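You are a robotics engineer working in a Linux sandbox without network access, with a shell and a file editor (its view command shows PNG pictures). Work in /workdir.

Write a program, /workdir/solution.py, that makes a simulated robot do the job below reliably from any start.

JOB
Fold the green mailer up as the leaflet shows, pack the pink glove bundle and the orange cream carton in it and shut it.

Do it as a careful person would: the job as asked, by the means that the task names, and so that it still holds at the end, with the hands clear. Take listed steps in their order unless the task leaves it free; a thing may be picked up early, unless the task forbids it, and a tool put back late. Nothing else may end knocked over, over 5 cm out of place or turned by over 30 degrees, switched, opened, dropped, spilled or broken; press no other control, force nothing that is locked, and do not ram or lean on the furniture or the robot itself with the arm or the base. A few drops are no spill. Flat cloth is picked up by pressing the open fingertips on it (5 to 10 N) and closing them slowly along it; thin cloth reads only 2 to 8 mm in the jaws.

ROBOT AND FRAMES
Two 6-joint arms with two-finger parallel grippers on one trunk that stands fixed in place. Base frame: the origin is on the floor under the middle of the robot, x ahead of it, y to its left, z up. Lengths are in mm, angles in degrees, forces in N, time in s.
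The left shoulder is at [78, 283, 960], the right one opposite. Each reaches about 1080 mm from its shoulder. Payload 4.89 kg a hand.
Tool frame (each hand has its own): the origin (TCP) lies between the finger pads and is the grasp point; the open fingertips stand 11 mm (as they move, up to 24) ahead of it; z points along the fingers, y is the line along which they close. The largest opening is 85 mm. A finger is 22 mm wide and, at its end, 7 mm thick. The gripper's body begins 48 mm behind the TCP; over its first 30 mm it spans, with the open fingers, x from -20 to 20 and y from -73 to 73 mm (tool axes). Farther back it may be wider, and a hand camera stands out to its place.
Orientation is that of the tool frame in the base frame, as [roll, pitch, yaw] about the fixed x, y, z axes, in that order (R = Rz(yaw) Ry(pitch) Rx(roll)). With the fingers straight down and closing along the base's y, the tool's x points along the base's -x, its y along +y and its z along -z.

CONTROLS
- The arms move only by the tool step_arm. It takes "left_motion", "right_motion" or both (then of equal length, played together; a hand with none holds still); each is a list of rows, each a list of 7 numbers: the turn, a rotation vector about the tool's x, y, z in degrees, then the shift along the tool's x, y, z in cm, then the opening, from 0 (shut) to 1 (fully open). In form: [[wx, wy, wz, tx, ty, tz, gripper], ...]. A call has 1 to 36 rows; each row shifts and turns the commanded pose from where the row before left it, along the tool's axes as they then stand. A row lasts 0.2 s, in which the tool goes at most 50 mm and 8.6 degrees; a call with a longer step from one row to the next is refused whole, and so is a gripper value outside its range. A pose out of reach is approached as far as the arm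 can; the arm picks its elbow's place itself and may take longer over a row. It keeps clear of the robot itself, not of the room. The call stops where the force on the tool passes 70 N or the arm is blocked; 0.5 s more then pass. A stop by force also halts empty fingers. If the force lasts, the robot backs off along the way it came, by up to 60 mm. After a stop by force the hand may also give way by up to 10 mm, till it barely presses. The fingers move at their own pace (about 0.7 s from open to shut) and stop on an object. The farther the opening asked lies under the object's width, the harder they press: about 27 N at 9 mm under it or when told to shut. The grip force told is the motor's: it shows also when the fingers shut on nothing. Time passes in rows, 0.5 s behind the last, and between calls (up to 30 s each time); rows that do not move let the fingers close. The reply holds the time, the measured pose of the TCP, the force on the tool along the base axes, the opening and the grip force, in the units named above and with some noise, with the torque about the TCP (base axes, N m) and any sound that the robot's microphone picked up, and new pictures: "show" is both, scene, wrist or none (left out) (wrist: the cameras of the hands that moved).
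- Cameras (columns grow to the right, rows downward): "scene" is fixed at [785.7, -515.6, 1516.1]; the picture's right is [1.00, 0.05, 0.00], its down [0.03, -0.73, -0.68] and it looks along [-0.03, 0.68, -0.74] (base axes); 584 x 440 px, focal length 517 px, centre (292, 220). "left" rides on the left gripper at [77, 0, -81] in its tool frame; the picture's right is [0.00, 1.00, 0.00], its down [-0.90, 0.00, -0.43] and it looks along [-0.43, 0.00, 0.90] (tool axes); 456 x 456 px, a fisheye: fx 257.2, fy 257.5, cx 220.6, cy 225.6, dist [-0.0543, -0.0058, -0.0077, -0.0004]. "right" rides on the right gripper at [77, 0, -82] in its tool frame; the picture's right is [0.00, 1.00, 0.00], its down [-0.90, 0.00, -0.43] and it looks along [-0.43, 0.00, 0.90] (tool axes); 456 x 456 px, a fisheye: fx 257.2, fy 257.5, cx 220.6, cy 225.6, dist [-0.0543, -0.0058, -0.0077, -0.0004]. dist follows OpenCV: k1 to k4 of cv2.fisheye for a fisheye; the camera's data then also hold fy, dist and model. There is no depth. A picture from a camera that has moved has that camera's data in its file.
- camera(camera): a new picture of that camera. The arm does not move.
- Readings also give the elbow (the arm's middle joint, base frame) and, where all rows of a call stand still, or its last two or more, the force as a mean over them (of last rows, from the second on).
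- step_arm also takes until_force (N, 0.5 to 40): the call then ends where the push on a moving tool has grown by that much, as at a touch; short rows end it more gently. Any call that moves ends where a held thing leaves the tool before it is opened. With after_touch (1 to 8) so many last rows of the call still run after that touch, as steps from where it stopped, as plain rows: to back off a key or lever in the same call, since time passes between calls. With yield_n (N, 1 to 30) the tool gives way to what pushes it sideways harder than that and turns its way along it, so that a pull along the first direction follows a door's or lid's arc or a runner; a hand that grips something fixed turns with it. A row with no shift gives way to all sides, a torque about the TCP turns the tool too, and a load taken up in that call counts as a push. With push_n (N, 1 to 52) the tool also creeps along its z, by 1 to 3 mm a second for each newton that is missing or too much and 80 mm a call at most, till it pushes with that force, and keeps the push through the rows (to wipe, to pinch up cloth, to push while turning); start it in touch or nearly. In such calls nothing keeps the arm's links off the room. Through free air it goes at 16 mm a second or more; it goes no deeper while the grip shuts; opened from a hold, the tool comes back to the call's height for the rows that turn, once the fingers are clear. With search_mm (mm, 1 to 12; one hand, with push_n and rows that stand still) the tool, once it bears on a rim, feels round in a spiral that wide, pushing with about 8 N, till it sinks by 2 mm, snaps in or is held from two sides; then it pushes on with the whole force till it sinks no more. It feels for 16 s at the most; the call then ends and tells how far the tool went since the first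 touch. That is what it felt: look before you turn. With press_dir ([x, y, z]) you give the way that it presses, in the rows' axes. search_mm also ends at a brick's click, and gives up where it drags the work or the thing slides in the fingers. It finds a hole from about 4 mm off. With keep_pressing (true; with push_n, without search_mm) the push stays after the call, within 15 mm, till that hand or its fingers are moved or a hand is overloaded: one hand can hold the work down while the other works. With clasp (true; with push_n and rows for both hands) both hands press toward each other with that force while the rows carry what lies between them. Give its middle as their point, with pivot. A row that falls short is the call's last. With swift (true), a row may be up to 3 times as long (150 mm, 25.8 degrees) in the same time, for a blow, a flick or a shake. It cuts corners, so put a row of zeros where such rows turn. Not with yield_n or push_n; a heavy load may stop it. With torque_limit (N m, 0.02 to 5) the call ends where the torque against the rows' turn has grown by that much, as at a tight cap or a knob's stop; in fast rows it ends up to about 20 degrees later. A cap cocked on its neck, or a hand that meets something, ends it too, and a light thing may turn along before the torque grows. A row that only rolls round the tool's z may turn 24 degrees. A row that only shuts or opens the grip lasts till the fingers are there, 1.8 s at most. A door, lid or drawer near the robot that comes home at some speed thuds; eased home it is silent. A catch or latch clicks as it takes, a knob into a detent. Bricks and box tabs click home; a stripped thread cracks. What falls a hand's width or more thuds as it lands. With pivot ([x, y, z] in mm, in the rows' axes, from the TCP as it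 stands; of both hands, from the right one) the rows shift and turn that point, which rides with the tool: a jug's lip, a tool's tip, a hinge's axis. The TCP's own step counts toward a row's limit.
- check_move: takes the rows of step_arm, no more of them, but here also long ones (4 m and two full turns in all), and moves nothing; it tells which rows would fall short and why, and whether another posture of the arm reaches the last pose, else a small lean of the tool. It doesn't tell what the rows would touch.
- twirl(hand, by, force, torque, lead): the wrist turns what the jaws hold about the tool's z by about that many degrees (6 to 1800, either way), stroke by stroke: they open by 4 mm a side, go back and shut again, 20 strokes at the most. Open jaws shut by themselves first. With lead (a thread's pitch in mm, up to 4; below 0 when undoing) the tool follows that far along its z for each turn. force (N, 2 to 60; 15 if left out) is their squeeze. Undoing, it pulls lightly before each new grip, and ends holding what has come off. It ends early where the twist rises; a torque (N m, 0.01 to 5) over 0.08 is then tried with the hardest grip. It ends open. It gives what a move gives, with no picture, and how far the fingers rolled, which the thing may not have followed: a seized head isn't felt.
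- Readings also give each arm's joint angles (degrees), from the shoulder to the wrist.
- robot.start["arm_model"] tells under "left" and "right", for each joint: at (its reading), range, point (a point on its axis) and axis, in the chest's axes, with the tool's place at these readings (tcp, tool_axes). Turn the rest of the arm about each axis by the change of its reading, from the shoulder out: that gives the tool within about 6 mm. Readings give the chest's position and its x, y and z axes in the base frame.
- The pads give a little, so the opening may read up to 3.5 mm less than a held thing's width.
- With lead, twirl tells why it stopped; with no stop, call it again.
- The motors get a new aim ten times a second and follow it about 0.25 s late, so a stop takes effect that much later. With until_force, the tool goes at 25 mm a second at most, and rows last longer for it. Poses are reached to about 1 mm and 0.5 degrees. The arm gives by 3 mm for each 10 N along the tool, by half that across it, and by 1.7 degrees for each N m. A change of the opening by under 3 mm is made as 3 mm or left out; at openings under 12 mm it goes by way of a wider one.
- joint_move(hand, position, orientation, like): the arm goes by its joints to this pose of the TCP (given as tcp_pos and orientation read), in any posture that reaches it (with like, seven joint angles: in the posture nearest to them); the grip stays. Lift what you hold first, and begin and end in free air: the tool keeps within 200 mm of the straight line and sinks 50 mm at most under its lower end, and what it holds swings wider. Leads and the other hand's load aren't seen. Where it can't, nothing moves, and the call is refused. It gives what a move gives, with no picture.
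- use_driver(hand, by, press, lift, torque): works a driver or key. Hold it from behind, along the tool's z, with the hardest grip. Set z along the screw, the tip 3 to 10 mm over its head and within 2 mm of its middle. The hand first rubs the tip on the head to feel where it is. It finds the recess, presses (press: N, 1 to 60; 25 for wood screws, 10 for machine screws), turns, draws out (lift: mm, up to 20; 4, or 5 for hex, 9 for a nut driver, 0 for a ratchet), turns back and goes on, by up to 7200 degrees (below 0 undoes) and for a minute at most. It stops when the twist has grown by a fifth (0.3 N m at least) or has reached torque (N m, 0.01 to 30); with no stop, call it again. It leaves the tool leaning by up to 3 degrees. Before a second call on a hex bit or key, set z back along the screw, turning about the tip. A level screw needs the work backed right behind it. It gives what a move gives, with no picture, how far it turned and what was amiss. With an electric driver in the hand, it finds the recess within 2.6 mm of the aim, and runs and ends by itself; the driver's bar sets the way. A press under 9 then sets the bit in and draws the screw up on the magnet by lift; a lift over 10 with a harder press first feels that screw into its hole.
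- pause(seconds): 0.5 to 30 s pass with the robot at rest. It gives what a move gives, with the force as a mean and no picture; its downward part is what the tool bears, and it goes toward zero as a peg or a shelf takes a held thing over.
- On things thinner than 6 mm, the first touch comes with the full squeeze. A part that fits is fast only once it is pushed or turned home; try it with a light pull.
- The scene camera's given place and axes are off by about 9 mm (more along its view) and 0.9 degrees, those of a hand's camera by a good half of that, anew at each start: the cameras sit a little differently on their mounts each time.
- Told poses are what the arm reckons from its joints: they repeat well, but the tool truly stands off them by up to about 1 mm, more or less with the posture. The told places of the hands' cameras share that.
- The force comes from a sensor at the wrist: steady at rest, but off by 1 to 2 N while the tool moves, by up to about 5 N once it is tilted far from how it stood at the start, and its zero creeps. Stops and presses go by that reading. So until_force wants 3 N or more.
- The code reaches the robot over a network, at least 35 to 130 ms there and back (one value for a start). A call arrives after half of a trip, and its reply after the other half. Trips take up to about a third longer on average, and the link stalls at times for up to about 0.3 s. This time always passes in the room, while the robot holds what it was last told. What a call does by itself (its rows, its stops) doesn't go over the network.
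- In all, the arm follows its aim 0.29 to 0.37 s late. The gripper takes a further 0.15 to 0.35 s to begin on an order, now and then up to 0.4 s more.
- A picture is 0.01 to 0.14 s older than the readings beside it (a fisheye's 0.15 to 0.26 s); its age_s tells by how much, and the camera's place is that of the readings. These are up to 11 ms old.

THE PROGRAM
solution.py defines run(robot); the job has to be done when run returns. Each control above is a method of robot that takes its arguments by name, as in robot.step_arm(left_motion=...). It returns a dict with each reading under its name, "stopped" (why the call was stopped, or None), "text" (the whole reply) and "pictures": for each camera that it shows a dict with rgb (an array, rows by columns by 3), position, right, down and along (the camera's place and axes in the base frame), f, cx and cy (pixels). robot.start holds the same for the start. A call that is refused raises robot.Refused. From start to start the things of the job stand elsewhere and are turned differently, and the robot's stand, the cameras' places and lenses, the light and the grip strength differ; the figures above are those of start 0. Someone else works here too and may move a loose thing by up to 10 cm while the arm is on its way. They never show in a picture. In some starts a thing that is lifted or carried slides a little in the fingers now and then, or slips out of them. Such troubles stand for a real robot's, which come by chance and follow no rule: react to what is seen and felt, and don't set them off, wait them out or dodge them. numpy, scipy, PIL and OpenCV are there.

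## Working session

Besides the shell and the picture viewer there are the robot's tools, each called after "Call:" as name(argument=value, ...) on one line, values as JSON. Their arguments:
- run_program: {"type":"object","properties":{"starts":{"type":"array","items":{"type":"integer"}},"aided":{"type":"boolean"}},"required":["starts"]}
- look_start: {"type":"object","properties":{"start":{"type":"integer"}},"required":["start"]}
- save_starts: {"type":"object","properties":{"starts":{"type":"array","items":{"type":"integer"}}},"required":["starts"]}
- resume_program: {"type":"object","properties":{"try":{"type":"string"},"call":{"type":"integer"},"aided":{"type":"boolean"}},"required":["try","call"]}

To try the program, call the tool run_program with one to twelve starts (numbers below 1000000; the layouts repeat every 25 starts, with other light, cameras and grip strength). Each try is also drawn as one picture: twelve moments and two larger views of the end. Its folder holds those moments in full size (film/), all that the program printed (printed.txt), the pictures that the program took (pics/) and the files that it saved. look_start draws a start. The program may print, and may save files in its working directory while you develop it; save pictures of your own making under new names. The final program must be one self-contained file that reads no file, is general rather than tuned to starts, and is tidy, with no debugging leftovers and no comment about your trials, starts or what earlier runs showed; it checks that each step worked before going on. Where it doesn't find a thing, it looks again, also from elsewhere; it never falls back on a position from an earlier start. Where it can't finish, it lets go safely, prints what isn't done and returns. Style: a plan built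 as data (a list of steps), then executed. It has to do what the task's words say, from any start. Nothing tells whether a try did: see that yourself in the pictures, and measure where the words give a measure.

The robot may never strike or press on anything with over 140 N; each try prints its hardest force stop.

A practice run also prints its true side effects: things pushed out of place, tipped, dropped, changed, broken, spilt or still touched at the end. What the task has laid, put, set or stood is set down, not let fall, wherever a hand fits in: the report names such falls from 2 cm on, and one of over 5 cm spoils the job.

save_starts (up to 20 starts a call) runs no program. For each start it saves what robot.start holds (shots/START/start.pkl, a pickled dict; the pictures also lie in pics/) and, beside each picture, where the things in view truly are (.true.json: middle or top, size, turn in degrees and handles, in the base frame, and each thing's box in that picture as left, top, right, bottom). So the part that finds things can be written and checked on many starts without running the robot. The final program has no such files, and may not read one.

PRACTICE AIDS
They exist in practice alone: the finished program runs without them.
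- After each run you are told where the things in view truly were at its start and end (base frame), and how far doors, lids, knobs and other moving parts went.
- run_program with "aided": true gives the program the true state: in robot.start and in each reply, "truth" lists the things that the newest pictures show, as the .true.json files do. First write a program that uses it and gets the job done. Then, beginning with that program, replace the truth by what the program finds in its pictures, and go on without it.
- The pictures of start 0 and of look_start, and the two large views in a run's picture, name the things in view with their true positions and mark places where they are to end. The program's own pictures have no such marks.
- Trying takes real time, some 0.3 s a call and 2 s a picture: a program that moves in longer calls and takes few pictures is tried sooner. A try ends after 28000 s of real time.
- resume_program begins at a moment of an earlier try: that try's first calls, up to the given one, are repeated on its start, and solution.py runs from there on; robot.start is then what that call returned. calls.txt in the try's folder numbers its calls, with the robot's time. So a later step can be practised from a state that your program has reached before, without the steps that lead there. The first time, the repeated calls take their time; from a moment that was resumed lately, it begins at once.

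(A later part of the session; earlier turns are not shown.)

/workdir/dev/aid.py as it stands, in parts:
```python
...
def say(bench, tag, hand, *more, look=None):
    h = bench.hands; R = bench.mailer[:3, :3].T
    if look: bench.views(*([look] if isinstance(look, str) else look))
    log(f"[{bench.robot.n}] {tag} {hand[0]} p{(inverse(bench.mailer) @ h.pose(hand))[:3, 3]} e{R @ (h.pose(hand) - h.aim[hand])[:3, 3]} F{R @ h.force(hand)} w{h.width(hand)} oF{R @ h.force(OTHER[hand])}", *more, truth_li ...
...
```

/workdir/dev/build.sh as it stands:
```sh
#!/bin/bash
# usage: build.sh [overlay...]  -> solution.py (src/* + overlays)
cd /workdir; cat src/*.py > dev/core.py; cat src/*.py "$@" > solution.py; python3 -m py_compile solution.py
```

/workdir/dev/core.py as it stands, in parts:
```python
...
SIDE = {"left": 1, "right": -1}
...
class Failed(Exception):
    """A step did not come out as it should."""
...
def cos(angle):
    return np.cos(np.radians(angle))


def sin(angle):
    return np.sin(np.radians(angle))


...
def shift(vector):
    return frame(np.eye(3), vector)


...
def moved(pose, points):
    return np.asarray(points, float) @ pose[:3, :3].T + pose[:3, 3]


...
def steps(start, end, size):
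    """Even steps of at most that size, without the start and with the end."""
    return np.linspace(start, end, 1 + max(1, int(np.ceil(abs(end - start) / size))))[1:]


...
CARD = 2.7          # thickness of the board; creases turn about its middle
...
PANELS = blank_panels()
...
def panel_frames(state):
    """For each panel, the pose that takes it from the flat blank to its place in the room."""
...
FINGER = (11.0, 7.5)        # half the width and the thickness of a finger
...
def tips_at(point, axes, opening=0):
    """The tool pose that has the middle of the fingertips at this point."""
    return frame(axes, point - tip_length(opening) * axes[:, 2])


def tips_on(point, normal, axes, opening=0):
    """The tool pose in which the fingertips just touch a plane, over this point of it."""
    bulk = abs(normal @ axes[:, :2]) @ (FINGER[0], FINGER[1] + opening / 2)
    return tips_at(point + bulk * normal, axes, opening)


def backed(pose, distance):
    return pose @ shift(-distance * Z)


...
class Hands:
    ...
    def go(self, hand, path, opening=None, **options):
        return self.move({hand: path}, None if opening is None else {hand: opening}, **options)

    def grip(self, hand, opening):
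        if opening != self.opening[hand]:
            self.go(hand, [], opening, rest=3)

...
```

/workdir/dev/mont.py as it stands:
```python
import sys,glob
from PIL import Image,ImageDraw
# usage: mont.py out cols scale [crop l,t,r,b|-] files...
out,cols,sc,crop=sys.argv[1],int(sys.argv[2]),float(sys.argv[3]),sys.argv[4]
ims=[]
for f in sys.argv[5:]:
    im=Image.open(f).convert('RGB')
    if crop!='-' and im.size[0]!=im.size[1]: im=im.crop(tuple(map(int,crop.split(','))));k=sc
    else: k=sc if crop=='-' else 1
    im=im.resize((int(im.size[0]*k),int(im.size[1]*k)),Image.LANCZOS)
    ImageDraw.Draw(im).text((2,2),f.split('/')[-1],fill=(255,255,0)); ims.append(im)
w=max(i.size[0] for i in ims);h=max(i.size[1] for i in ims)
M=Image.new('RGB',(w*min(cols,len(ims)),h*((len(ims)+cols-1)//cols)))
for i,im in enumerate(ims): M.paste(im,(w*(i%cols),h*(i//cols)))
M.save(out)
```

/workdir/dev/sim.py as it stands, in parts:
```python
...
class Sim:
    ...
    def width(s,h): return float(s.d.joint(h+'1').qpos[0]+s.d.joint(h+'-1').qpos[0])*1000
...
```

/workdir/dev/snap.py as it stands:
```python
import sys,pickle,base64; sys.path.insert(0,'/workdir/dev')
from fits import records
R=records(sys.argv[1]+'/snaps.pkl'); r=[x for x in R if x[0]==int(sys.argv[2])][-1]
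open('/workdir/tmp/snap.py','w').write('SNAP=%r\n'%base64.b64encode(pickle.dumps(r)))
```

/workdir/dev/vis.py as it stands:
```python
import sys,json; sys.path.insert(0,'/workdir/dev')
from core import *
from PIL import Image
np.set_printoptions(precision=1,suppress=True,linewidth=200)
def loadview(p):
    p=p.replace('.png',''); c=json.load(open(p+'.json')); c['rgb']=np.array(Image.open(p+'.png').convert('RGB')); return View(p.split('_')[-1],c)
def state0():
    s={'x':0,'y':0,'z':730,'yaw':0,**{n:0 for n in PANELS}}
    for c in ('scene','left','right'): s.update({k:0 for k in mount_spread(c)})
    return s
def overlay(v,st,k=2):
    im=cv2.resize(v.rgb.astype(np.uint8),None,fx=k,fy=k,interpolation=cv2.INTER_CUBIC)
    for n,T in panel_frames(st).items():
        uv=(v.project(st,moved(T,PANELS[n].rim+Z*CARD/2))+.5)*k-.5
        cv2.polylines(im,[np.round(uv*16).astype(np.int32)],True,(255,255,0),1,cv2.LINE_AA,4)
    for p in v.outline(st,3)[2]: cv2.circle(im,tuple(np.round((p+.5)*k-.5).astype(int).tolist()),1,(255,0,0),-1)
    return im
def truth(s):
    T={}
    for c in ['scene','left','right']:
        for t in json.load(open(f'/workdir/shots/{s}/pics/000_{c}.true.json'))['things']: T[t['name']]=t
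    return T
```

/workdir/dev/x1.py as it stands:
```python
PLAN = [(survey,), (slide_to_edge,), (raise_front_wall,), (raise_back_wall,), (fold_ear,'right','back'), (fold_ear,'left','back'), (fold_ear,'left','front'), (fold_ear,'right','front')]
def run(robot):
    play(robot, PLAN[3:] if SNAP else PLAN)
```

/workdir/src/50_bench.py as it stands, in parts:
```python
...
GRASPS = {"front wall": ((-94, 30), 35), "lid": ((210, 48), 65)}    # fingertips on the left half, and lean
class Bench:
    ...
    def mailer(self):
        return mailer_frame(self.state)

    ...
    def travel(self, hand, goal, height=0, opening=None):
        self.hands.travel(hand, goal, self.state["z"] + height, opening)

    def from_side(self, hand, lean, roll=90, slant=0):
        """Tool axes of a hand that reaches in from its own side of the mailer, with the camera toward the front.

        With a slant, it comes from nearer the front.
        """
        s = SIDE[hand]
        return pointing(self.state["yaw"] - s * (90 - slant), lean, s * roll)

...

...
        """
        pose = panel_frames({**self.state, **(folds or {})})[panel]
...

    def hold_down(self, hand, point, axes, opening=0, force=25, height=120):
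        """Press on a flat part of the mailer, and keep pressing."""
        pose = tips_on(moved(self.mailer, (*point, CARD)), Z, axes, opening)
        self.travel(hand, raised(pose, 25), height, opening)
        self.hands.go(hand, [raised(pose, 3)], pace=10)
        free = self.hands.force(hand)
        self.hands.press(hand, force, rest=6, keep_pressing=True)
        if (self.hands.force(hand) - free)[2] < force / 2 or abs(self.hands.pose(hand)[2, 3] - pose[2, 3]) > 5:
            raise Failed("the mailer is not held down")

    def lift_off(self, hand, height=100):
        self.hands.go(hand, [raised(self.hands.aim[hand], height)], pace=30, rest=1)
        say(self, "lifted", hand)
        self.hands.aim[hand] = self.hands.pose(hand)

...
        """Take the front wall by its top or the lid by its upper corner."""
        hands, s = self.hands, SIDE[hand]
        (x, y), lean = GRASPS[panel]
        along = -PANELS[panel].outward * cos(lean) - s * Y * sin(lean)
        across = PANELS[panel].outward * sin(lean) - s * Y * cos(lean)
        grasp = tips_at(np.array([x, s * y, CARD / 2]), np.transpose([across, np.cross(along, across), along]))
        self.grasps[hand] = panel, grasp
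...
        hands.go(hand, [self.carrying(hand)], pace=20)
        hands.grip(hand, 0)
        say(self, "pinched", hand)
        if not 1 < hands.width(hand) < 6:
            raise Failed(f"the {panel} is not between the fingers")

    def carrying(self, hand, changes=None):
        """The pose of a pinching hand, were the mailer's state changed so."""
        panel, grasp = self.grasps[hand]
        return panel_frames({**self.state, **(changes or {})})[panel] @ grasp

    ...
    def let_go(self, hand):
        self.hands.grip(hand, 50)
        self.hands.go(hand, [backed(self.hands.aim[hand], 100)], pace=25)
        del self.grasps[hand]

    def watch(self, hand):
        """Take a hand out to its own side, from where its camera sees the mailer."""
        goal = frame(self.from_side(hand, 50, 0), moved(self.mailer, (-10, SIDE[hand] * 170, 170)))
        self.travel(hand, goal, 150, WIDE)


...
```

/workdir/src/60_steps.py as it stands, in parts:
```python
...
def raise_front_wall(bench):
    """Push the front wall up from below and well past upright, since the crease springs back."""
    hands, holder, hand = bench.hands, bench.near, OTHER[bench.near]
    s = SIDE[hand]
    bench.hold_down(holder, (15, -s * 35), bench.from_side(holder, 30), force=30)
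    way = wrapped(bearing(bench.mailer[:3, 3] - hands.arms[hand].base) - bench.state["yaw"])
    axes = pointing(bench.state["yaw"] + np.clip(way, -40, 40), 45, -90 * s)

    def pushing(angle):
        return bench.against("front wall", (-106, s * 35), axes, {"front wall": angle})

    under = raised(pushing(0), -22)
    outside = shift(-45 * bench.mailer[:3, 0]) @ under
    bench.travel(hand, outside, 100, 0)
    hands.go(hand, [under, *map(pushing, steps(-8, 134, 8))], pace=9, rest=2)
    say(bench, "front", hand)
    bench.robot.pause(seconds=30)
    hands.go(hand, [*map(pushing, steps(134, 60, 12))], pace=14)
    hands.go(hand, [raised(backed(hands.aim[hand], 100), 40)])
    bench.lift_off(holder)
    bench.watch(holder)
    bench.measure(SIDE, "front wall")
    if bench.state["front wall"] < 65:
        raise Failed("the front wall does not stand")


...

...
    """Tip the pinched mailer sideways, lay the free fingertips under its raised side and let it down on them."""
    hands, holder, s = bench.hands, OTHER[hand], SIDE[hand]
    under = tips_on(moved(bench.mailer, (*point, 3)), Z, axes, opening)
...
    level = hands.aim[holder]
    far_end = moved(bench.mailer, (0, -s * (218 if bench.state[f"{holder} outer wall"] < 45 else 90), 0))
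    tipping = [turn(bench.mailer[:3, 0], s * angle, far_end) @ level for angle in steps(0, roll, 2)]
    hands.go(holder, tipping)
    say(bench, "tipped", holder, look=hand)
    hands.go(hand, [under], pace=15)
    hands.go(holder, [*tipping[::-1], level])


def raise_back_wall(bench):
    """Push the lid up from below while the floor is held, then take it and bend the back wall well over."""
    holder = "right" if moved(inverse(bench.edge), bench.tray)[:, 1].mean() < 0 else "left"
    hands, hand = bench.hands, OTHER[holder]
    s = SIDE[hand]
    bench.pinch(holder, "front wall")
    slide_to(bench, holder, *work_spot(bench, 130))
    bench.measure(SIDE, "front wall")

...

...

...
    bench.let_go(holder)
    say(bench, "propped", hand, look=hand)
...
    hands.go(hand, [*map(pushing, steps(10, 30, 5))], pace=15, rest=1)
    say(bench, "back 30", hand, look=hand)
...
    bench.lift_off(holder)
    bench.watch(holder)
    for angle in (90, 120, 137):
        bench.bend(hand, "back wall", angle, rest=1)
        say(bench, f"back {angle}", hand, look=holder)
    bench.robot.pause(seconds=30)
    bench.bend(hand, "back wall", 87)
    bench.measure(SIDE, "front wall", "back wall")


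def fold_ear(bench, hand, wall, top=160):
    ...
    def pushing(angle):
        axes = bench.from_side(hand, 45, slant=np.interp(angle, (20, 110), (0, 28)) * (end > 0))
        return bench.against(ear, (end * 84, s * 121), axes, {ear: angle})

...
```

```bash
cd /workdir && python3 - <<'E'
p='src/50_bench.py'; s=open(p).read()
a=s.index('    def pinch('); b=s.index('    def carrying')
s=s[:a]+'''    def pinch(self, hand, panel, approach=True):
        """Take the front wall by its top or the lid by its upper corner."""
        hands, s = self.hands, SIDE[hand]
        (x, y), lean = GRASPS[panel]
        along = -PANELS[panel].outward * cos(lean) - s * Y * sin(lean)
        across = PANELS[panel].outward * sin(lean) - s * Y * cos(lean)
        grasp = tips_at(np.array([x, s * y, CARD / 2]), np.transpose([across, np.cross(along, across), along]))
        self.grasps[hand] = panel, grasp
        if approach:
            self.travel(hand, backed(self.carrying(hand), 90), 110, 50)
        hands.go(hand, [self.carrying(hand)], pace=20)
        hands.grip(hand, 0)
        say(self, "pinched", hand)
        if not 1 < hands.width(hand) < 6:
            raise Failed(f"the {panel} is not between the fingers")

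'''+s[b:]
a=s.index('    def against('); b=s.index('    def hold_down')
s=s[:a]+'''    def against(self, panel, point, axes, folds=None, opening=0, toward=None):
        """The tool pose whose fingertips touch the outside of a panel, with the creases at these angles.

        With `toward`, only the finger that lies that way (in the mailer's frame) touches it.
        """
        pose = panel_frames({**self.state, **(folds or {})})[panel]
        spot, normal = moved(pose, (*point, 0)), -pose[:3, 2]
        if toward is None:
            return tips_on(spot, normal, axes, opening)
        aside = axes[:, 1] * np.sign(axes[:, 1] @ self.mailer[:3, :3] @ toward) * (opening + FINGER[1]) / 2
        bulk = abs(normal @ axes[:, :2]) @ (FINGER[0], FINGER[1] / 2)
        return tips_at(spot + bulk * normal - aside, axes, opening)

'''+s[b:]
open(p,'w').write(s)
p='src/60_steps.py'; s=open(p).read()
s=s.replace('def slip_under(bench, hand, point, axes, roll):','def slip_under(bench, hand, point, axes, roll, opening=0):').replace('''(*point, 3)), Z, axes)
    bench.travel(hand, shift(s * 45 * bench.mailer[:3, 1]) @ under, 130, 0)''','''(*point, 3)), Z, axes, opening)
    bench.travel(hand, shift(s * 45 * bench.mailer[:3, 1]) @ under, 130, opening)''')
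a=s.index('''    def pushing(angle):
        axes = bench.from_side(hand, np.interp(angle, (20, 90)'''); b=s.index('    bench.watch(holder)\n    for angle')
s=s[:a]+'''    axes = bench.from_side(hand, 68, 0)

    def pushing(angle, point=(186, 110)):
        return bench.against("lid", np.multiply(point, (1, s)), axes, {"back wall": angle}, 50, X)

    slip_under(bench, hand, (157, s * 110), axes, 10, 50)   # one finger under the wing, one in the gap before it
    bench.let_go(holder)
    say(bench, "propped", hand, look=hand)
    bench.hold_down(holder, (-12, 0), bench.from_side(holder, 24, 120, 30))
    hands.go(hand, [*map(pushing, steps(10, 30, 5))], pace=15, rest=1)
    say(bench, "back 30", hand, look=hand)
    hands.go(hand, [*map(pushing, steps(30, 90, 5)), pushing(90, GRASPS["lid"][0])], pace=15, rest=1)
    say(bench, "back 90", hand, look=hand)
    bench.state["back wall"] = 88
    bench.pinch(hand, "lid", approach=False)
    bench.lift_off(holder)
'''+s[b:]
open(p,'w').write(s)
E
dev/build.sh dev/aid.py dev/x1.py; python3 dev/sim.py 14; tail -n +17 tmp/sim/14/log.txt | sed 's/ e\[[^]]*\]//'
```

```text
   !! [48] HIT left:box~table
[49] tipped r p[-64.5 -57.4  87.2] F[ 0.2 -0.1 -0.1] w2.4 oF[ 0. -0.  0.] TRUE 634,148,765 y1 t10 fw=78
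   !! [50] HIT left:box~table
   !! [51] HIT left:box~table
   !! [52] HIT left:box~table
   !! [53] HIT left:box~table
[54] propped l p[157.  129.6  21.1] F[ 0.   0.1 -0.1] w50.0 oF[0. 0. 0.] TRUE 634,151,738 y-0 t7 fw=81
   !! [55] HIT left:box~table
   !! [56] HIT left:box~table
   !! [57] HIT left:box~table
[59] back 30 l p[146.5 129.8  63.2] F[ 2.3  0.8 -1.1] w50.1 oF[ 0.2 -0.5 25.1] TRUE 635,150,730 y-0 t0 bw=27 fw=82 llw=10 l=3
   !! [60] HIT left:knuckle~left lid wing
[61] back 90 l p[ 33.1  67.9 163.9] F[0.9 0.9 2.9] w50.1 oF[ 0.7 -5.9 25.1] TRUE 635,144,730 y-8 t0 bw=94 fw=82 llw=2 l=2
   !! [62] HIT left:knuckle~left lid wing
[63] pinched l p[ 63.5  71.2 165.3] F[ 4.1  4.3 -1. ] w4.6 oF[-2.3 -1.7 24.8] 
[64] lifted r p[-17.3  -8.4 121.7] F[0. 0. 0.] w0.0 oF[0.5 0.2 0.9] 
[67] back 90 l p[ 56.6  70.  165.3] F[0.5 0.2 1.1] w2.5 oF[0. 0. 0.] TRUE 632,136,730 y0 t0 bw=88 fw=82 l=2
[69] back 120 l p[-25.7  70.1 144.4] F[-1.1  0.8  4.2] w2.5 oF[0. 0. 0.] TRUE 632,136,730 y0 t0 bw=118 fw=82 l=2
[71] back 137 l p[-63.4  70.1 113.8] F[-0.6  0.4  2.4] w2.5 oF[0. 0. 0.] TRUE 633,136,730 y-0 t0 bw=136 fw=82
[76] seen 634.4,135.8,730.1 y0.0 fw=81.0 bw=87.0 misfit 0.000 0.014 0.000 TRUE 634,136,730 y0 t0 bw=87 fw=82
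== [76] t=158 done raise_back_wall
   !! [78] HIT right:knuckle~right lid wing
[78] right back ear start r p[  79.8 -135.    44.4] F[-0.  -4.8 -1.3] w0.0 oF[0.  4.9 0.9] 
   !! [79] HIT right:knuckle~right lid wing
[80] right back ear 40 r p[  44.1 -138.5   46.5] F[ 2.6 -0.1  0.3] w-0.0 oF[-3.  -0.1 -0.7] TRUE 624,140,730 y-3 t0 bw=84 fw=82 llw=2 rbe=16
   !! [81] HIT right:knuckle~right lid wing
[82] right back ear 130 r p[ 15.7 -84.5  47.4] F[-3.8 -3.  -1. ] w-0.0 oF[3.8 2.9 0.7] TRUE 642,138,730 y1 t0 bw=90 fw=82 l=-3 rbe=117 rlw=92
   !! [83] HIT right:knuckle~right lid wing
[84] right back ear 160 r p[ 24.8 -71.9  47.1] F[-4.  -4.3  0.1] w-0.0 oF[4.  4.  1.5] TRUE 642,138,731 y2 t0 bw=89 fw=82 rbe=141 rlw=111
   !! [85] HIT right:knuckle~right lid wing
   !! [86] HIT right:knuckle~right lid wing
[89] right back ear free r p[ -10. -170.  170.] F[0. 0. 0.] w85.0 oF[-0.   0.  -0.4] TRUE 634,138,730 y0 t0 bw=87 fw=82 rbe=84 rlw=65
== [89] t=184 done fold_ear right back
[95] seen 634.6,138.2,730.1 y0.0 fw=81.3 bw=74.1 misfit 0.000 0.022 0.078 TRUE 634,138,730 y0 t0 bw=74 fw=82 rbe=84 rlw=65
   !! [98] HIT right:knuckle~right lid wing
[98] pinched r p[101.4 -70.1 160.5] F[ 0.3 -0.6  5.3] w2.5 oF[0. 0. 0.] 
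[102] seen 633.2,140.9,730.1 y-0.4 fw=75.4 bw=86.5 misfit 0.017 0.011 0.024 TRUE 628,141,730 y-0 t0 bw=82 fw=82 l=5 rbe=84
   !! [104] HIT left:knuckle~left lid wing
[104] left back ear start l p[ 80.  135.4  44. ] F[ 0.1  6.1 -2.2] w0.0 oF[-0.8 -5.9  7.2] 
   !! [105] HIT left:knuckle~left lid wing
[106] left back ear 40 l p[ 44.5 138.6  46.7] F[2.9 0.4 0.5] w0.0 oF[-2.2 -0.3  5.2] TRUE 627,140,730 y1 t0 bw=83 fw=82 lbe=28 l=4 rbe=84
   !! [107] HIT left:knuckle~left lid wing
[108] left back ear 130 l p[15.8 84.6 47.6] F[-4.6  3.2 -0.7] w-0.1 oF[ 4.3 -3.4  5.6] TRUE 639,141,730 y-1 t0 bw=88 fw=82 lbe=120 llw=94 rbe=84
   !! [109] HIT left:knuckle~left lid wing
[110] left back ear 160 l p[25.  71.7 47.3] F[-4.4  3.9 -0.2] w-0.0 oF[ 3.8 -3.7  4.6] TRUE 639,140,730 y-1 t0 bw=88 fw=82 lbe=147 llw=117 rbe=84
   !! [111] HIT left:knuckle~left lid wing
   !! [112] HIT left:knuckle~left lid wing
[115] left back ear free l p[-10. 170. 170.] F[0. 0. 0.] w85.0 oF[ 0.  -0.4  2.7] TRUE 633,140,730 y0 t0 bw=86 fw=82 lbe=88 llw=69 rbe=84
== [115] t=218 done fold_ear left back
   !! [116] HIT right:knuckle~right lid wing
[121] seen 633.3,140.1,730.1 y0.1 fw=81.4 bw=78.2 misfit 0.043 0.104 0.102 TRUE 633,140,730 y0 t0 bw=78 fw=82 lbe=88 llw=69 rbe=84 rlw=65
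[124] pinched r p[-65.  -43.9  58. ] F[-0.1  0.4 -0.2] w2.3 oF[0. 0. 0.] 
[128] seen 633.3,140.5,730.1 y0.1 fw=86.8 bw=77.5 misfit 0.046 0.108 0.021 TRUE 633,140,731 y0 t0 bw=78 fw=87 lbe=88 llw=69 rbe=84 rlw=65
[130] left front ear start l p[-79.9 133.5  44.7] F[0. 0. 0.] w0.0 oF[-0.1  0.  -0.2] 
[132] left front ear 40 l p[-45.7 138.7  46.7] F[-0.9  2.3 -0. ] w-0.0 oF[ 1.  -2.  -0.1] TRUE 634,140,732 y-0 t2 bw=74 fw=85 lbe=88 lfe=36 llw=69 rbe=84 rlw=65
[134] left front ear 130 l p[-22.2  88.9  48.1] F[1.7 1.2 0.7] w-0.0 oF[-1.8 -1.  -0.9] TRUE 633,140,732 y0 t2 bw=74 fw=85 lbe=88 lfe=127 llw=69 rbe=84 rlw=65
[136] left front ear 160 l p[-32.9  73.1  47.4] F[ 2.4 -0.3 -0.6] w-0.0 oF[-1.6  1.9  0.5] TRUE 632,140,732 y0 t2 bw=74 fw=85 lbe=88 lfe=158 llw=69 rbe=84 rlw=65
[141] left front ear free l p[-10. 170. 170.] F[0. 0. 0.] w85.0 oF[-0.   0.3 -0.1] TRUE 633,141,735 y0 t3 bw=71 fw=84 lbe=89 lfe=95 llw=69 rbe=84 rlw=65
== [141] t=252 done fold_ear left front
[147] seen 633.8,140.6,730.1 y0.1 fw=82.0 bw=78.2 misfit 0.044 0.107 0.102 TRUE 634,141,730 y0 t0 bw=78 fw=82 lbe=88 lfe=95 llw=69 rbe=84 rlw=65
[150] pinched l p[-64.5  43.9  58.1] F[-0.  -0.3 -0.2] w2.2 oF[0. 0. 0.] 
[154] seen 633.9,140.8,730.1 y0.1 fw=86.7 bw=77.5 misfit 0.049 0.021 0.106 TRUE 634,141,730 y0 t0 bw=78 fw=87 lbe=88 lfe=95 llw=69 rbe=84 rlw=65
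[156] right front ear start r p[ -79.9 -133.5   44.7] F[0. 0. 0.] w0.0 oF[ 2.1 -1.4  0.2] 
[158] right front ear 40 r p[ -45.7 -138.7   46.7] F[-0.8 -2.1 -0.5] w-0.0 oF[1.3 1.3 0.5] TRUE 635,142,731 y1 t1 bw=75 fw=86 lbe=88 lfe=95 llw=69 rbe=84 rfe=36 rlw=65
[160] right front ear 130 r p[-22.2 -88.8  47.9] F[ 1.9 -1.  -0.8] w-0.0 oF[-1.6  0.9  0.7] TRUE 633,141,732 y-0 t2 bw=75 fw=86 lbe=88 lfe=95 llw=69 rbe=84 rfe=127 rlw=65
[162] right front ear 160 r p[-32.9 -72.9  47.2] F[ 1.4 -0.7 -0.9] w-0.0 oF[-0.5  0.   0.9] TRUE 633,141,732 y-0 t2 bw=75 fw=85 lbe=88 lfe=95 llw=69 rbe=84 rfe=158 rlw=65
[167] right front ear free r p[ -10. -170.  170.] F[0. 0. 0.] w85.0 oF[-0.1 -0.4 -0.2] TRUE 633,141,732 y0 t2 bw=73 fw=85 lbe=88 lfe=95 llw=69 rbe=84 rfe=95 rlw=65
== [167] t=286 done fold_ear right front
```

```bash
cd /workdir && python3 - <<'E'
p='src/60_steps.py'; s=open(p).read()
s=s.replace("(*point, 3)), Z, axes, opening)","(*point, 8)), Z, axes, opening)").replace("from_side(hand, 68, 0)","from_side(hand, 66, 0)").replace("axes, 10, 50) ","axes, 11, 50) ")
s=s.replace('''    hands.go(hand, [*map(pushing, steps(30, 90, 5)), pushing(90, GRASPS["lid"][0])], pace=15, rest=1)
''','''    hands.go(hand, [*map(pushing, steps(30, 88, 5))], pace=15)
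    hands.go(hand, [pushing(88, 16)], 16, pace=6, rest=2)
''').replace('''    def pushing(angle, point=(186, 110)):
        return bench.against("lid", np.multiply(point, (1, s)), axes, {"back wall": angle}, 50, X)''','''    def pushing(angle, opening=50):
        return bench.against("lid", (186, s * 110), axes, {"back wall": angle}, opening, X)''').replace('bench.state["back wall"] = 88','bench.state["back wall"] = 90')
s=s.replace("from_side(hand, 45, slant=np.interp(angle, (20, 110), (0, 28))","from_side(hand, 57, slant=np.interp(angle, (0, 70), (0, 28))")
open(p,'w').write(s)
E
dev/build.sh dev/aid.py dev/x1.py; python3 dev/sim.py 14; tail -n +17 tmp/sim/14/log.txt | sed 's/ e\[[^]]*\]//' | grep -E '!!|seen|pinched|Fail|rror'; python3 dev/snap.py runs/013_start14 40; dev/build.sh dev/aid.py tmp/snap.py dev/x1.py
```

```text
[64] pinched l p[ 57.   70.1 165.3] F[ 2.  -0.8 -5.8] w2.5 oF[-0.4  0.2 24. ] 
[77] seen 634.7,150.1,730.1 y0.1 fw=81.0 bw=87.1 misfit 0.000 0.019 0.000 TRUE 634,150,730 y0 t0 bw=87 fw=82
   !! [91] HIT left:knuckle~left lid wing
[96] seen 634.0,150.3,730.1 y0.2 fw=81.5 bw=72.0 misfit 0.000 0.000 0.000 TRUE 634,150,730 y0 t0 bw=72 fw=82 rbe=95
[99] pinched r p[107.  -70.  157.1] F[-0.   0.1 -0.4] w2.6 oF[0. 0. 0.] 
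[103] seen 634.0,150.3,730.1 y0.1 fw=80.9 bw=87.0 misfit 0.000 0.000 0.009 TRUE 634,150,730 y0 t0 bw=87 fw=82 rbe=95
   !! [117] HIT right:knuckle~right lid wing
[122] seen 633.8,150.1,730.1 y0.2 fw=81.4 bw=73.7 misfit 0.000 0.000 0.000 TRUE 634,150,730 y0 t0 bw=74 fw=82 lbe=95 rbe=95
[125] pinched r p[-65.1 -43.9  58. ] F[ 1.8 -0.1  0.1] w2.0 oF[0. 0. 0.] 
[129] seen 633.7,150.2,730.1 y0.2 fw=86.8 bw=72.9 misfit 0.000 0.000 0.000 TRUE 634,150,731 y0 t0 bw=73 fw=87 lbe=95 rbe=95
[148] seen 634.5,151.1,730.1 y0.6 fw=82.0 bw=73.7 misfit 0.000 0.000 0.000 TRUE 634,151,730 y1 t0 bw=74 fw=82 lbe=95 lfe=95 rbe=95
[151] pinched l p[-64.4  43.9  58.1] F[-0.6  2.2 -0.3] w2.3 oF[0. 0. 0.] 
[155] seen 634.3,151.2,730.1 y0.7 fw=86.9 bw=72.9 misfit 0.000 0.000 0.000 TRUE 634,151,730 y1 t0 bw=73 fw=87 lbe=95 lfe=95 rbe=95
```

Call:
resume_program(try="013_start14", call=40, aided=true)

```text
start 14: the program ran to its end; ended at 354 s after 129 calls; force stops 0; side effects: mailer front is still touched; picture: runs/014_start14/film.png
truly, at the start (base frame, mm): green mailer middle [692.0, 109.0, 731.0], turned -53.0 degrees; pink glove bundle middle [896.0, -92.0, 743.0], turned -47.0 degrees; green mailer inside top [696.0, 112.0, 733.0], turned -53.0 degrees; orange cream carton middle [998.0, 5.0, 743.0], turned -47.0 degrees; green mailer left back ear middle [697.0, 249.0, 731.0], turned to 0.0 degrees (shut 90.0, open 0.0); green mailer left lid wing middle [773.0, 294.0, 731.0], turned to 0.0 degrees (shut 90.0, open 0.0); green mailer left wall top middle [600.0, 234.0, 731.0], turned to 0.0 degrees (shut 90.0, open 0.0); green mailer left outer wall middle [621.0, 206.0, 731.0], turned to -0.0 degrees (shut 90.0, open 0.0); green mailer left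 inner wall middle [580.0, 261.0, 731.0], turned to 0.0 degrees (shut 90.0, open 0.0); green mailer back wall middle [763.0, 162.0, 731.0], turned to -0.0 degrees (shut 90.0, open 0.0); green mailer lid middle [833.0, 213.0, 731.0], turned to -0.0 degrees (shut 90.0, open 0.0); green mailer tuck flap middle [899.0, 262.0, 731.0], turned to -0.0 degrees (shut 90.0, open 0.0); green mailer left front ear middle [557.0, 146.0, 731.0], turned to -0.0 degrees (shut 90.0, open 0.0); green mailer right lid wing middle [893.0, 133.0, 731.0], turned to 0.0 degrees (shut 90.0, open 0.0); green mailer right back ear middle [827.0, 72.0, 731.0], turned to 0.0 degrees (shut 90.0, open 0.0); green mailer front wall middle [622.0, 57.0, 731.0], turned to 0.0 degrees (shut 90.0, open 0.0)
truly, at the end (base frame, mm): green mailer middle [640.0, 159.0, 732.0], turned -90.0 degrees; pink glove bundle middle [896.0, -92.0, 743.0], turned -47.0 degrees; green mailer inside top [644.0, 159.0, 733.0], turned -90.0 degrees; orange cream carton middle [998.0, 5.0, 743.0], turned -47.0 degrees; green mailer front wall middle [582.0, 159.0, 763.0], turned to 87.1 degrees (shut 90.0, open 0.0); green mailer left front ear middle [606.0, 242.0, 763.0], turned to 93.9 degrees (shut 90.0, open 0.0); green mailer left back ear middle [680.0, 243.0, 767.0], turned to 92.6 degrees (shut 90.0, open 0.0); green mailer left outer wall middle [639.0, 279.0, 732.0], turned to 0.2 degrees (shut 90.0, open 0.0); green mailer right lid wing middle [728.0, 59.0, 846.0], turned to 0.2 degrees (shut 90.0, open 0.0); green mailer right front ear middle [607.0, 76.0, 763.0], turned to 93.6 degrees (shut 90.0, open 0.0); green mailer back wall middle [705.0, 159.0, 762.0], turned to 74.2 degrees (shut 90.0, open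 0.0); green mailer left wall top middle [639.0, 314.0, 732.0], turned to -0.0 degrees (shut 90.0, open 0.0); green mailer right back ear middle [681.0, 75.0, 768.0], turned to 91.3 degrees (shut 90.0, open 0.0); green mailer lid middle [728.0, 160.0, 845.0], turned to 0.7 degrees (shut 90.0, open 0.0); green mailer left lid wing middle [725.0, 260.0, 846.0], turned to 6.1 degrees (shut 90.0, open 0.0); green mailer left inner wall middle [639.0, 348.0, 732.0], turned to -0.0 degrees (shut 90.0, open 0.0)
truly, parts that move: green mailer left back ear turns from 90 (shut) to 0 (open) degrees: 0 at the start, -2.2 to 155.2 on the way, 92.6 at the end; green mailer left lid wing turns from 90 (shut) to 0 (open) degrees: 0 at the start, 0 to 22.1 on the way, 6.1 at the end; green mailer left wall top turns from 90 (shut) to 0 (open) degrees: 0 at the start, 0 to 0 on the way, -0 at the end; green mailer left outer wall turns from 90 (shut) to 0 (open) degrees: -0 at the start, -0 to 0.4 on the way, 0.2 at the end; green mailer left inner wall turns from 90 (shut) to 0 (open) degrees: 0 at the start, 0 to 0 on the way, -0 at the end; green mailer back wall turns from 90 (shut) to 0 (open) degrees: -0 at the start, -0 to 136.1 on the way, 74.2 at the end; green mailer lid turns from 90 (shut) to 0 (open) degrees: -0 at the start, -1.7 to 7.7 on the way, 0.7 at the end; green mailer tuck flap turns from 90 (shut) to 0 (open) degrees: -0 at the start, -0 to -0 on the way, 0 at the end
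```

```bash
cd /workdir; cat runs/014_start14/log.txt | sed 's/ e\[[^]]*\]//'
```

```text
[43] pinched r p[-63.7 -44.   57. ] F[-0.9  2.9  2.5] w2.9 oF[ 0.5 -4.9  1.6] 
[47] seen 644.8,160.9,730.1 y0.0 fw=82.8 misfit 0.000 0.011 0.006 TRUE 645,161,732 y0 t0 fw=82
[50] tipped r p[-64.7 -59.3  89.5] F[-3.3  1.   1.9] w2.9 oF[ 1.3 -2.7  3.7] TRUE 645,157,769 y0 t12 fw=78 row=2
[55] propped l p[156.7 129.9  26.4] F[ 1.4 -2.3  3.4] w50.4 oF[-2.2  0.9  1.7] TRUE 644,159,742 y0 t5 fw=79 llw=3
[60] back 30 l p[145.  129.8  64.2] F[ 1.5 -1.7  0.3] w50.4 oF[-3.7 -2.8 24.6] TRUE 645,159,731 y-1 t0 bw=20 fw=79 llw=22 l=7
[63] back 90 l p[ 54.1 132.5 140.4] F[ 1.4 -2.6  2.6] w15.5 oF[-3.7 -2.7 24.3] TRUE 645,159,731 y-1 t0 bw=82 fw=79 llw=14 l=7
[65] pinched l p[ 55.9  69.7 165.5] F[ 3.1 -2.6  4.5] w3.2 oF[-3.5 -2.5 24.4] 
[66] lifted r p[-14.8  -7.4 114.8] F[-1.4  0.4  0.5] w0.0 oF[ 2.2 -2.5  6.4] 
[69] back 90 l p[ 56.2  69.7 165. ] F[ 2.4 -2.3  6.3] w2.9 oF[-3.3  1.4  1.9] TRUE 638,159,732 y0 t0 bw=85 l=5
[71] back 120 l p[-26.8  71.  146.4] F[-2.  -2.5 15.7] w3.2 oF[-3.3  1.4  1.8] TRUE 637,160,732 y0 t0 bw=113 fw=79 l=7
[73] back 137 l p[-64.2  70.6 114.2] F[ 2.9 -2.5  7.3] w3.2 oF[-3.2  1.5  2.2] TRUE 643,159,731 y0 t0 bw=135 fw=78 l=2
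[78] seen 645.7,158.2,730.1 y-0.4 fw=80.6 bw=87.8 misfit 0.000 0.004 0.000 TRUE 646,158,732 y0 t0 bw=89 l=-2
== [78] t=188 done raise_back_wall
[80] right back ear start r p[  78.3 -136.8   40.9] F[-3.7  0.9  2.5] w0.0 oF[ 1.6 -3.6  8.2] 
[82] right back ear 40 r p[  38.1 -140.2   41.8] F[-2.2  0.7  1.8] w0.0 oF[ 0.6 -3.   8. ] TRUE 644,159,732 y-1 t0 bw=88 fw=78 llw=2 rbe=34
[84] right back ear 130 r p[ 14.4 -85.9  43. ] F[-3.3 -1.   1.3] w0.0 oF[ 1.9 -2.3  7.6] TRUE 645,159,732 y0 t0 bw=88 fw=78 llw=2 rbe=122
[86] right back ear 160 r p[ 23.7 -73.3  42.2] F[-4.4 -0.6  2.6] w0.0 oF[ 1.6 -1.1  7.8] TRUE 646,159,732 y0 t0 bw=88 fw=78 rbe=154
[91] right back ear free r p[ -10.7 -169.5  169.6] F[-2.9  0.8  1.8] w85.3 oF[ 1.1 -2.7  7.8] TRUE 645,159,732 y0 t0 bw=88 rbe=91
== [91] t=219 done fold_ear right back
[97] seen 644.3,159.3,730.1 y0.1 fw=81.1 bw=79.1 misfit 0.002 0.004 0.002 TRUE 644,159,731 y0 t0 llw=6 rbe=91
[100] pinched r p[ 86.9 -69.1 161.6] F[-4.   2.   2.9] w2.9 oF[ 1.7 -2.3  2.6] 
[104] seen 642.3,158.5,730.1 y0.1 fw=81.2 bw=86.8 misfit 0.027 0.006 0.066 TRUE 642,159,732 y0 t0 bw=86 llw=6 rbe=91
[106] left back ear start l p[ 79.6 136.7  40.4] F[ 1.  -1.3  2.5] w0.0 oF[-3.5  1.6  3.1] 
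[108] left back ear 40 l p[ 40.  140.5  42.4] F[ 4.9 -1.6  2.1] w0.0 oF[-5.7  1.2  2.4] TRUE 637,158,732 y1 t0 bw=83 fw=78 lbe=33 llw=6 l=3 rbe=91
[110] left back ear 130 l p[16.  85.4 43.3] F[ 2.5 -1.3  2.3] w0.0 oF[-3.6  0.2  3.2] TRUE 640,158,732 y0 t0 bw=84 fw=78 lbe=125 llw=6 l=3 rbe=91
[112] left back ear 160 l p[25.  73.1 42.5] F[ 1.7 -2.1  1.9] w0.0 oF[-3.3  0.5  3.1] TRUE 642,158,732 y0 t0 bw=84 fw=78 lbe=155 llw=6 l=3 rbe=91
[117] left back ear free l p[-10.3 169.3 169.5] F[ 1.2 -1.3  2.1] w85.3 oF[-3.4  1.5  3.4] TRUE 642,159,732 y0 t0 bw=85 lbe=93 llw=6 l=2 rbe=91
== [117] t=264 done fold_ear left back
[123] seen 641.4,158.5,730.1 y0.1 fw=80.8 bw=80.7 misfit 0.002 0.003 0.002 TRUE 642,159,731 y0 t0 lbe=93 llw=6 rbe=91
[126] pinched r p[-66.2 -43.2  57.6] F[-2.4  0.3  2.3] w2.9 oF[ 1.7 -1.6  2.2] 
[130] seen 640.9,158.5,730.1 y0.1 fw=89.9 bw=78.8 misfit 0.002 0.003 0.004 TRUE 641,159,732 y0 t0 bw=77 fw=87 lbe=93 llw=6 rbe=91
[132] left front ear start l p[-78.8 136.2  41.4] F[ 1.6 -1.6  2.7] w0.0 oF[-2.   1.1  1.2] 
[134] left front ear 40 l p[-43.6 140.2  41.5] F[ 0.3 -1.3  2.5] w0.0 oF[-1.   1.   1.6] TRUE 642,158,732 y0 t0 bw=76 fw=87 lbe=93 lfe=37 llw=6 rbe=91
[136] left front ear 130 l p[-21.6  90.4  41.7] F[ 1.6 -0.9  3.3] w0.0 oF[-2.4 -0.1  1.3] TRUE 641,158,732 y0 t0 bw=76 fw=87 lbe=93 lfe=126 llw=6 rbe=91
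[138] left front ear 160 l p[-32.   75.4  42.1] F[ 2.3 -0.9  2.9] w0.0 oF[-2.7  0.8  1.4] TRUE 641,158,732 y0 t0 bw=76 fw=87 lbe=93 lfe=157 llw=6 rbe=91
[143] left front ear free l p[-11.  169.1 169.6] F[ 1.8 -1.6  2.5] w85.3 oF[-2.1  1.5  2.1] TRUE 641,159,732 y0 t0 bw=75 fw=87 lbe=93 lfe=94 llw=6 rbe=91
== [143] t=308 done fold_ear left front
[149] seen 641.2,158.8,730.1 y0.3 fw=82.0 bw=76.1 misfit 0.001 0.006 0.002 TRUE 641,159,731 y0 t0 lbe=93 lfe=94 llw=6 rbe=91
[152] pinched l p[-65.2  42.8  57.6] F[ 1.8 -1.7  2.4] w2.9 oF[-2.8  1.4  1.7] 
[156] seen 639.6,160.2,730.1 y0.3 fw=89.6 bw=75.1 misfit 0.002 0.019 0.002 TRUE 640,159,732 y0 t0 bw=74 fw=87 lbe=93 lfe=94 llw=6 rbe=91
[158] right front ear start r p[ -79.4 -136.6   41.4] F[-3.7  1.6  2.4] w0.0 oF[ 0.6 -1.6  2.3] 
[160] right front ear 40 r p[ -43.7 -140.8   41.2] F[-5.1  0.8  2.7] w0.0 oF[ 1.9 -1.5  1.7] TRUE 640,160,732 y1 t0 bw=74 fw=87 lbe=93 lfe=94 rbe=91 rfe=37
[162] right front ear 130 r p[-21.9 -90.7  42.3] F[-3.4  0.2  2.5] w0.0 oF[0.5 0.5 1.5] TRUE 640,160,732 y0 t0 bw=74 fw=87 lbe=93 lfe=94 rbe=91 rfe=126
[164] right front ear 160 r p[-32.6 -76.   41.9] F[-2.7  0.8  2.6] w0.0 oF[ 0.2 -0.7  1.5] TRUE 639,159,732 y0 t0 bw=74 fw=87 lbe=93 lfe=94 rbe=91 rfe=157
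[169] right front ear free r p[ -10.6 -169.1  169.2] F[-3.3  1.   2.4] w85.0 oF[ 0.8 -1.7  1.9] TRUE 640,159,732 y0 t0 bw=74 fw=87 lbe=93 lfe=94 llw=6 rbe=91 rfe=94
== [169] t=354 done fold_ear right front
```

```bash
cd /workdir; git init -q 2>/dev/null; ls runs/014_start14/film; python3 dev/fits.py runs/014_start14 149; python3 dev/mont.py tmp/b.png 3 1.15 - $(ls runs/014_start14/pics/*.png | tail -4 | head -1) $(ls runs/014_start14/pics/*.png | tail -2); python3 -c "
from PIL import Image
a,b=Image.open('tmp/a.png'),Image.open('tmp/b.png'); m=Image.new('RGB',(a.size[0],a.size[1]+b.size[1])); m.paste(a,(0,0)); m.paste(b,(0,a.size[1])); m.save('tmp/a.png')"
```

```text
00_0s.png
01_19s.png
02_37s.png
03_59s.png
04_106s.png
05_121s.png
06_185s.png
07_212s.png
08_233s.png
09_270s.png
10_314s.png
11_354s.png
```

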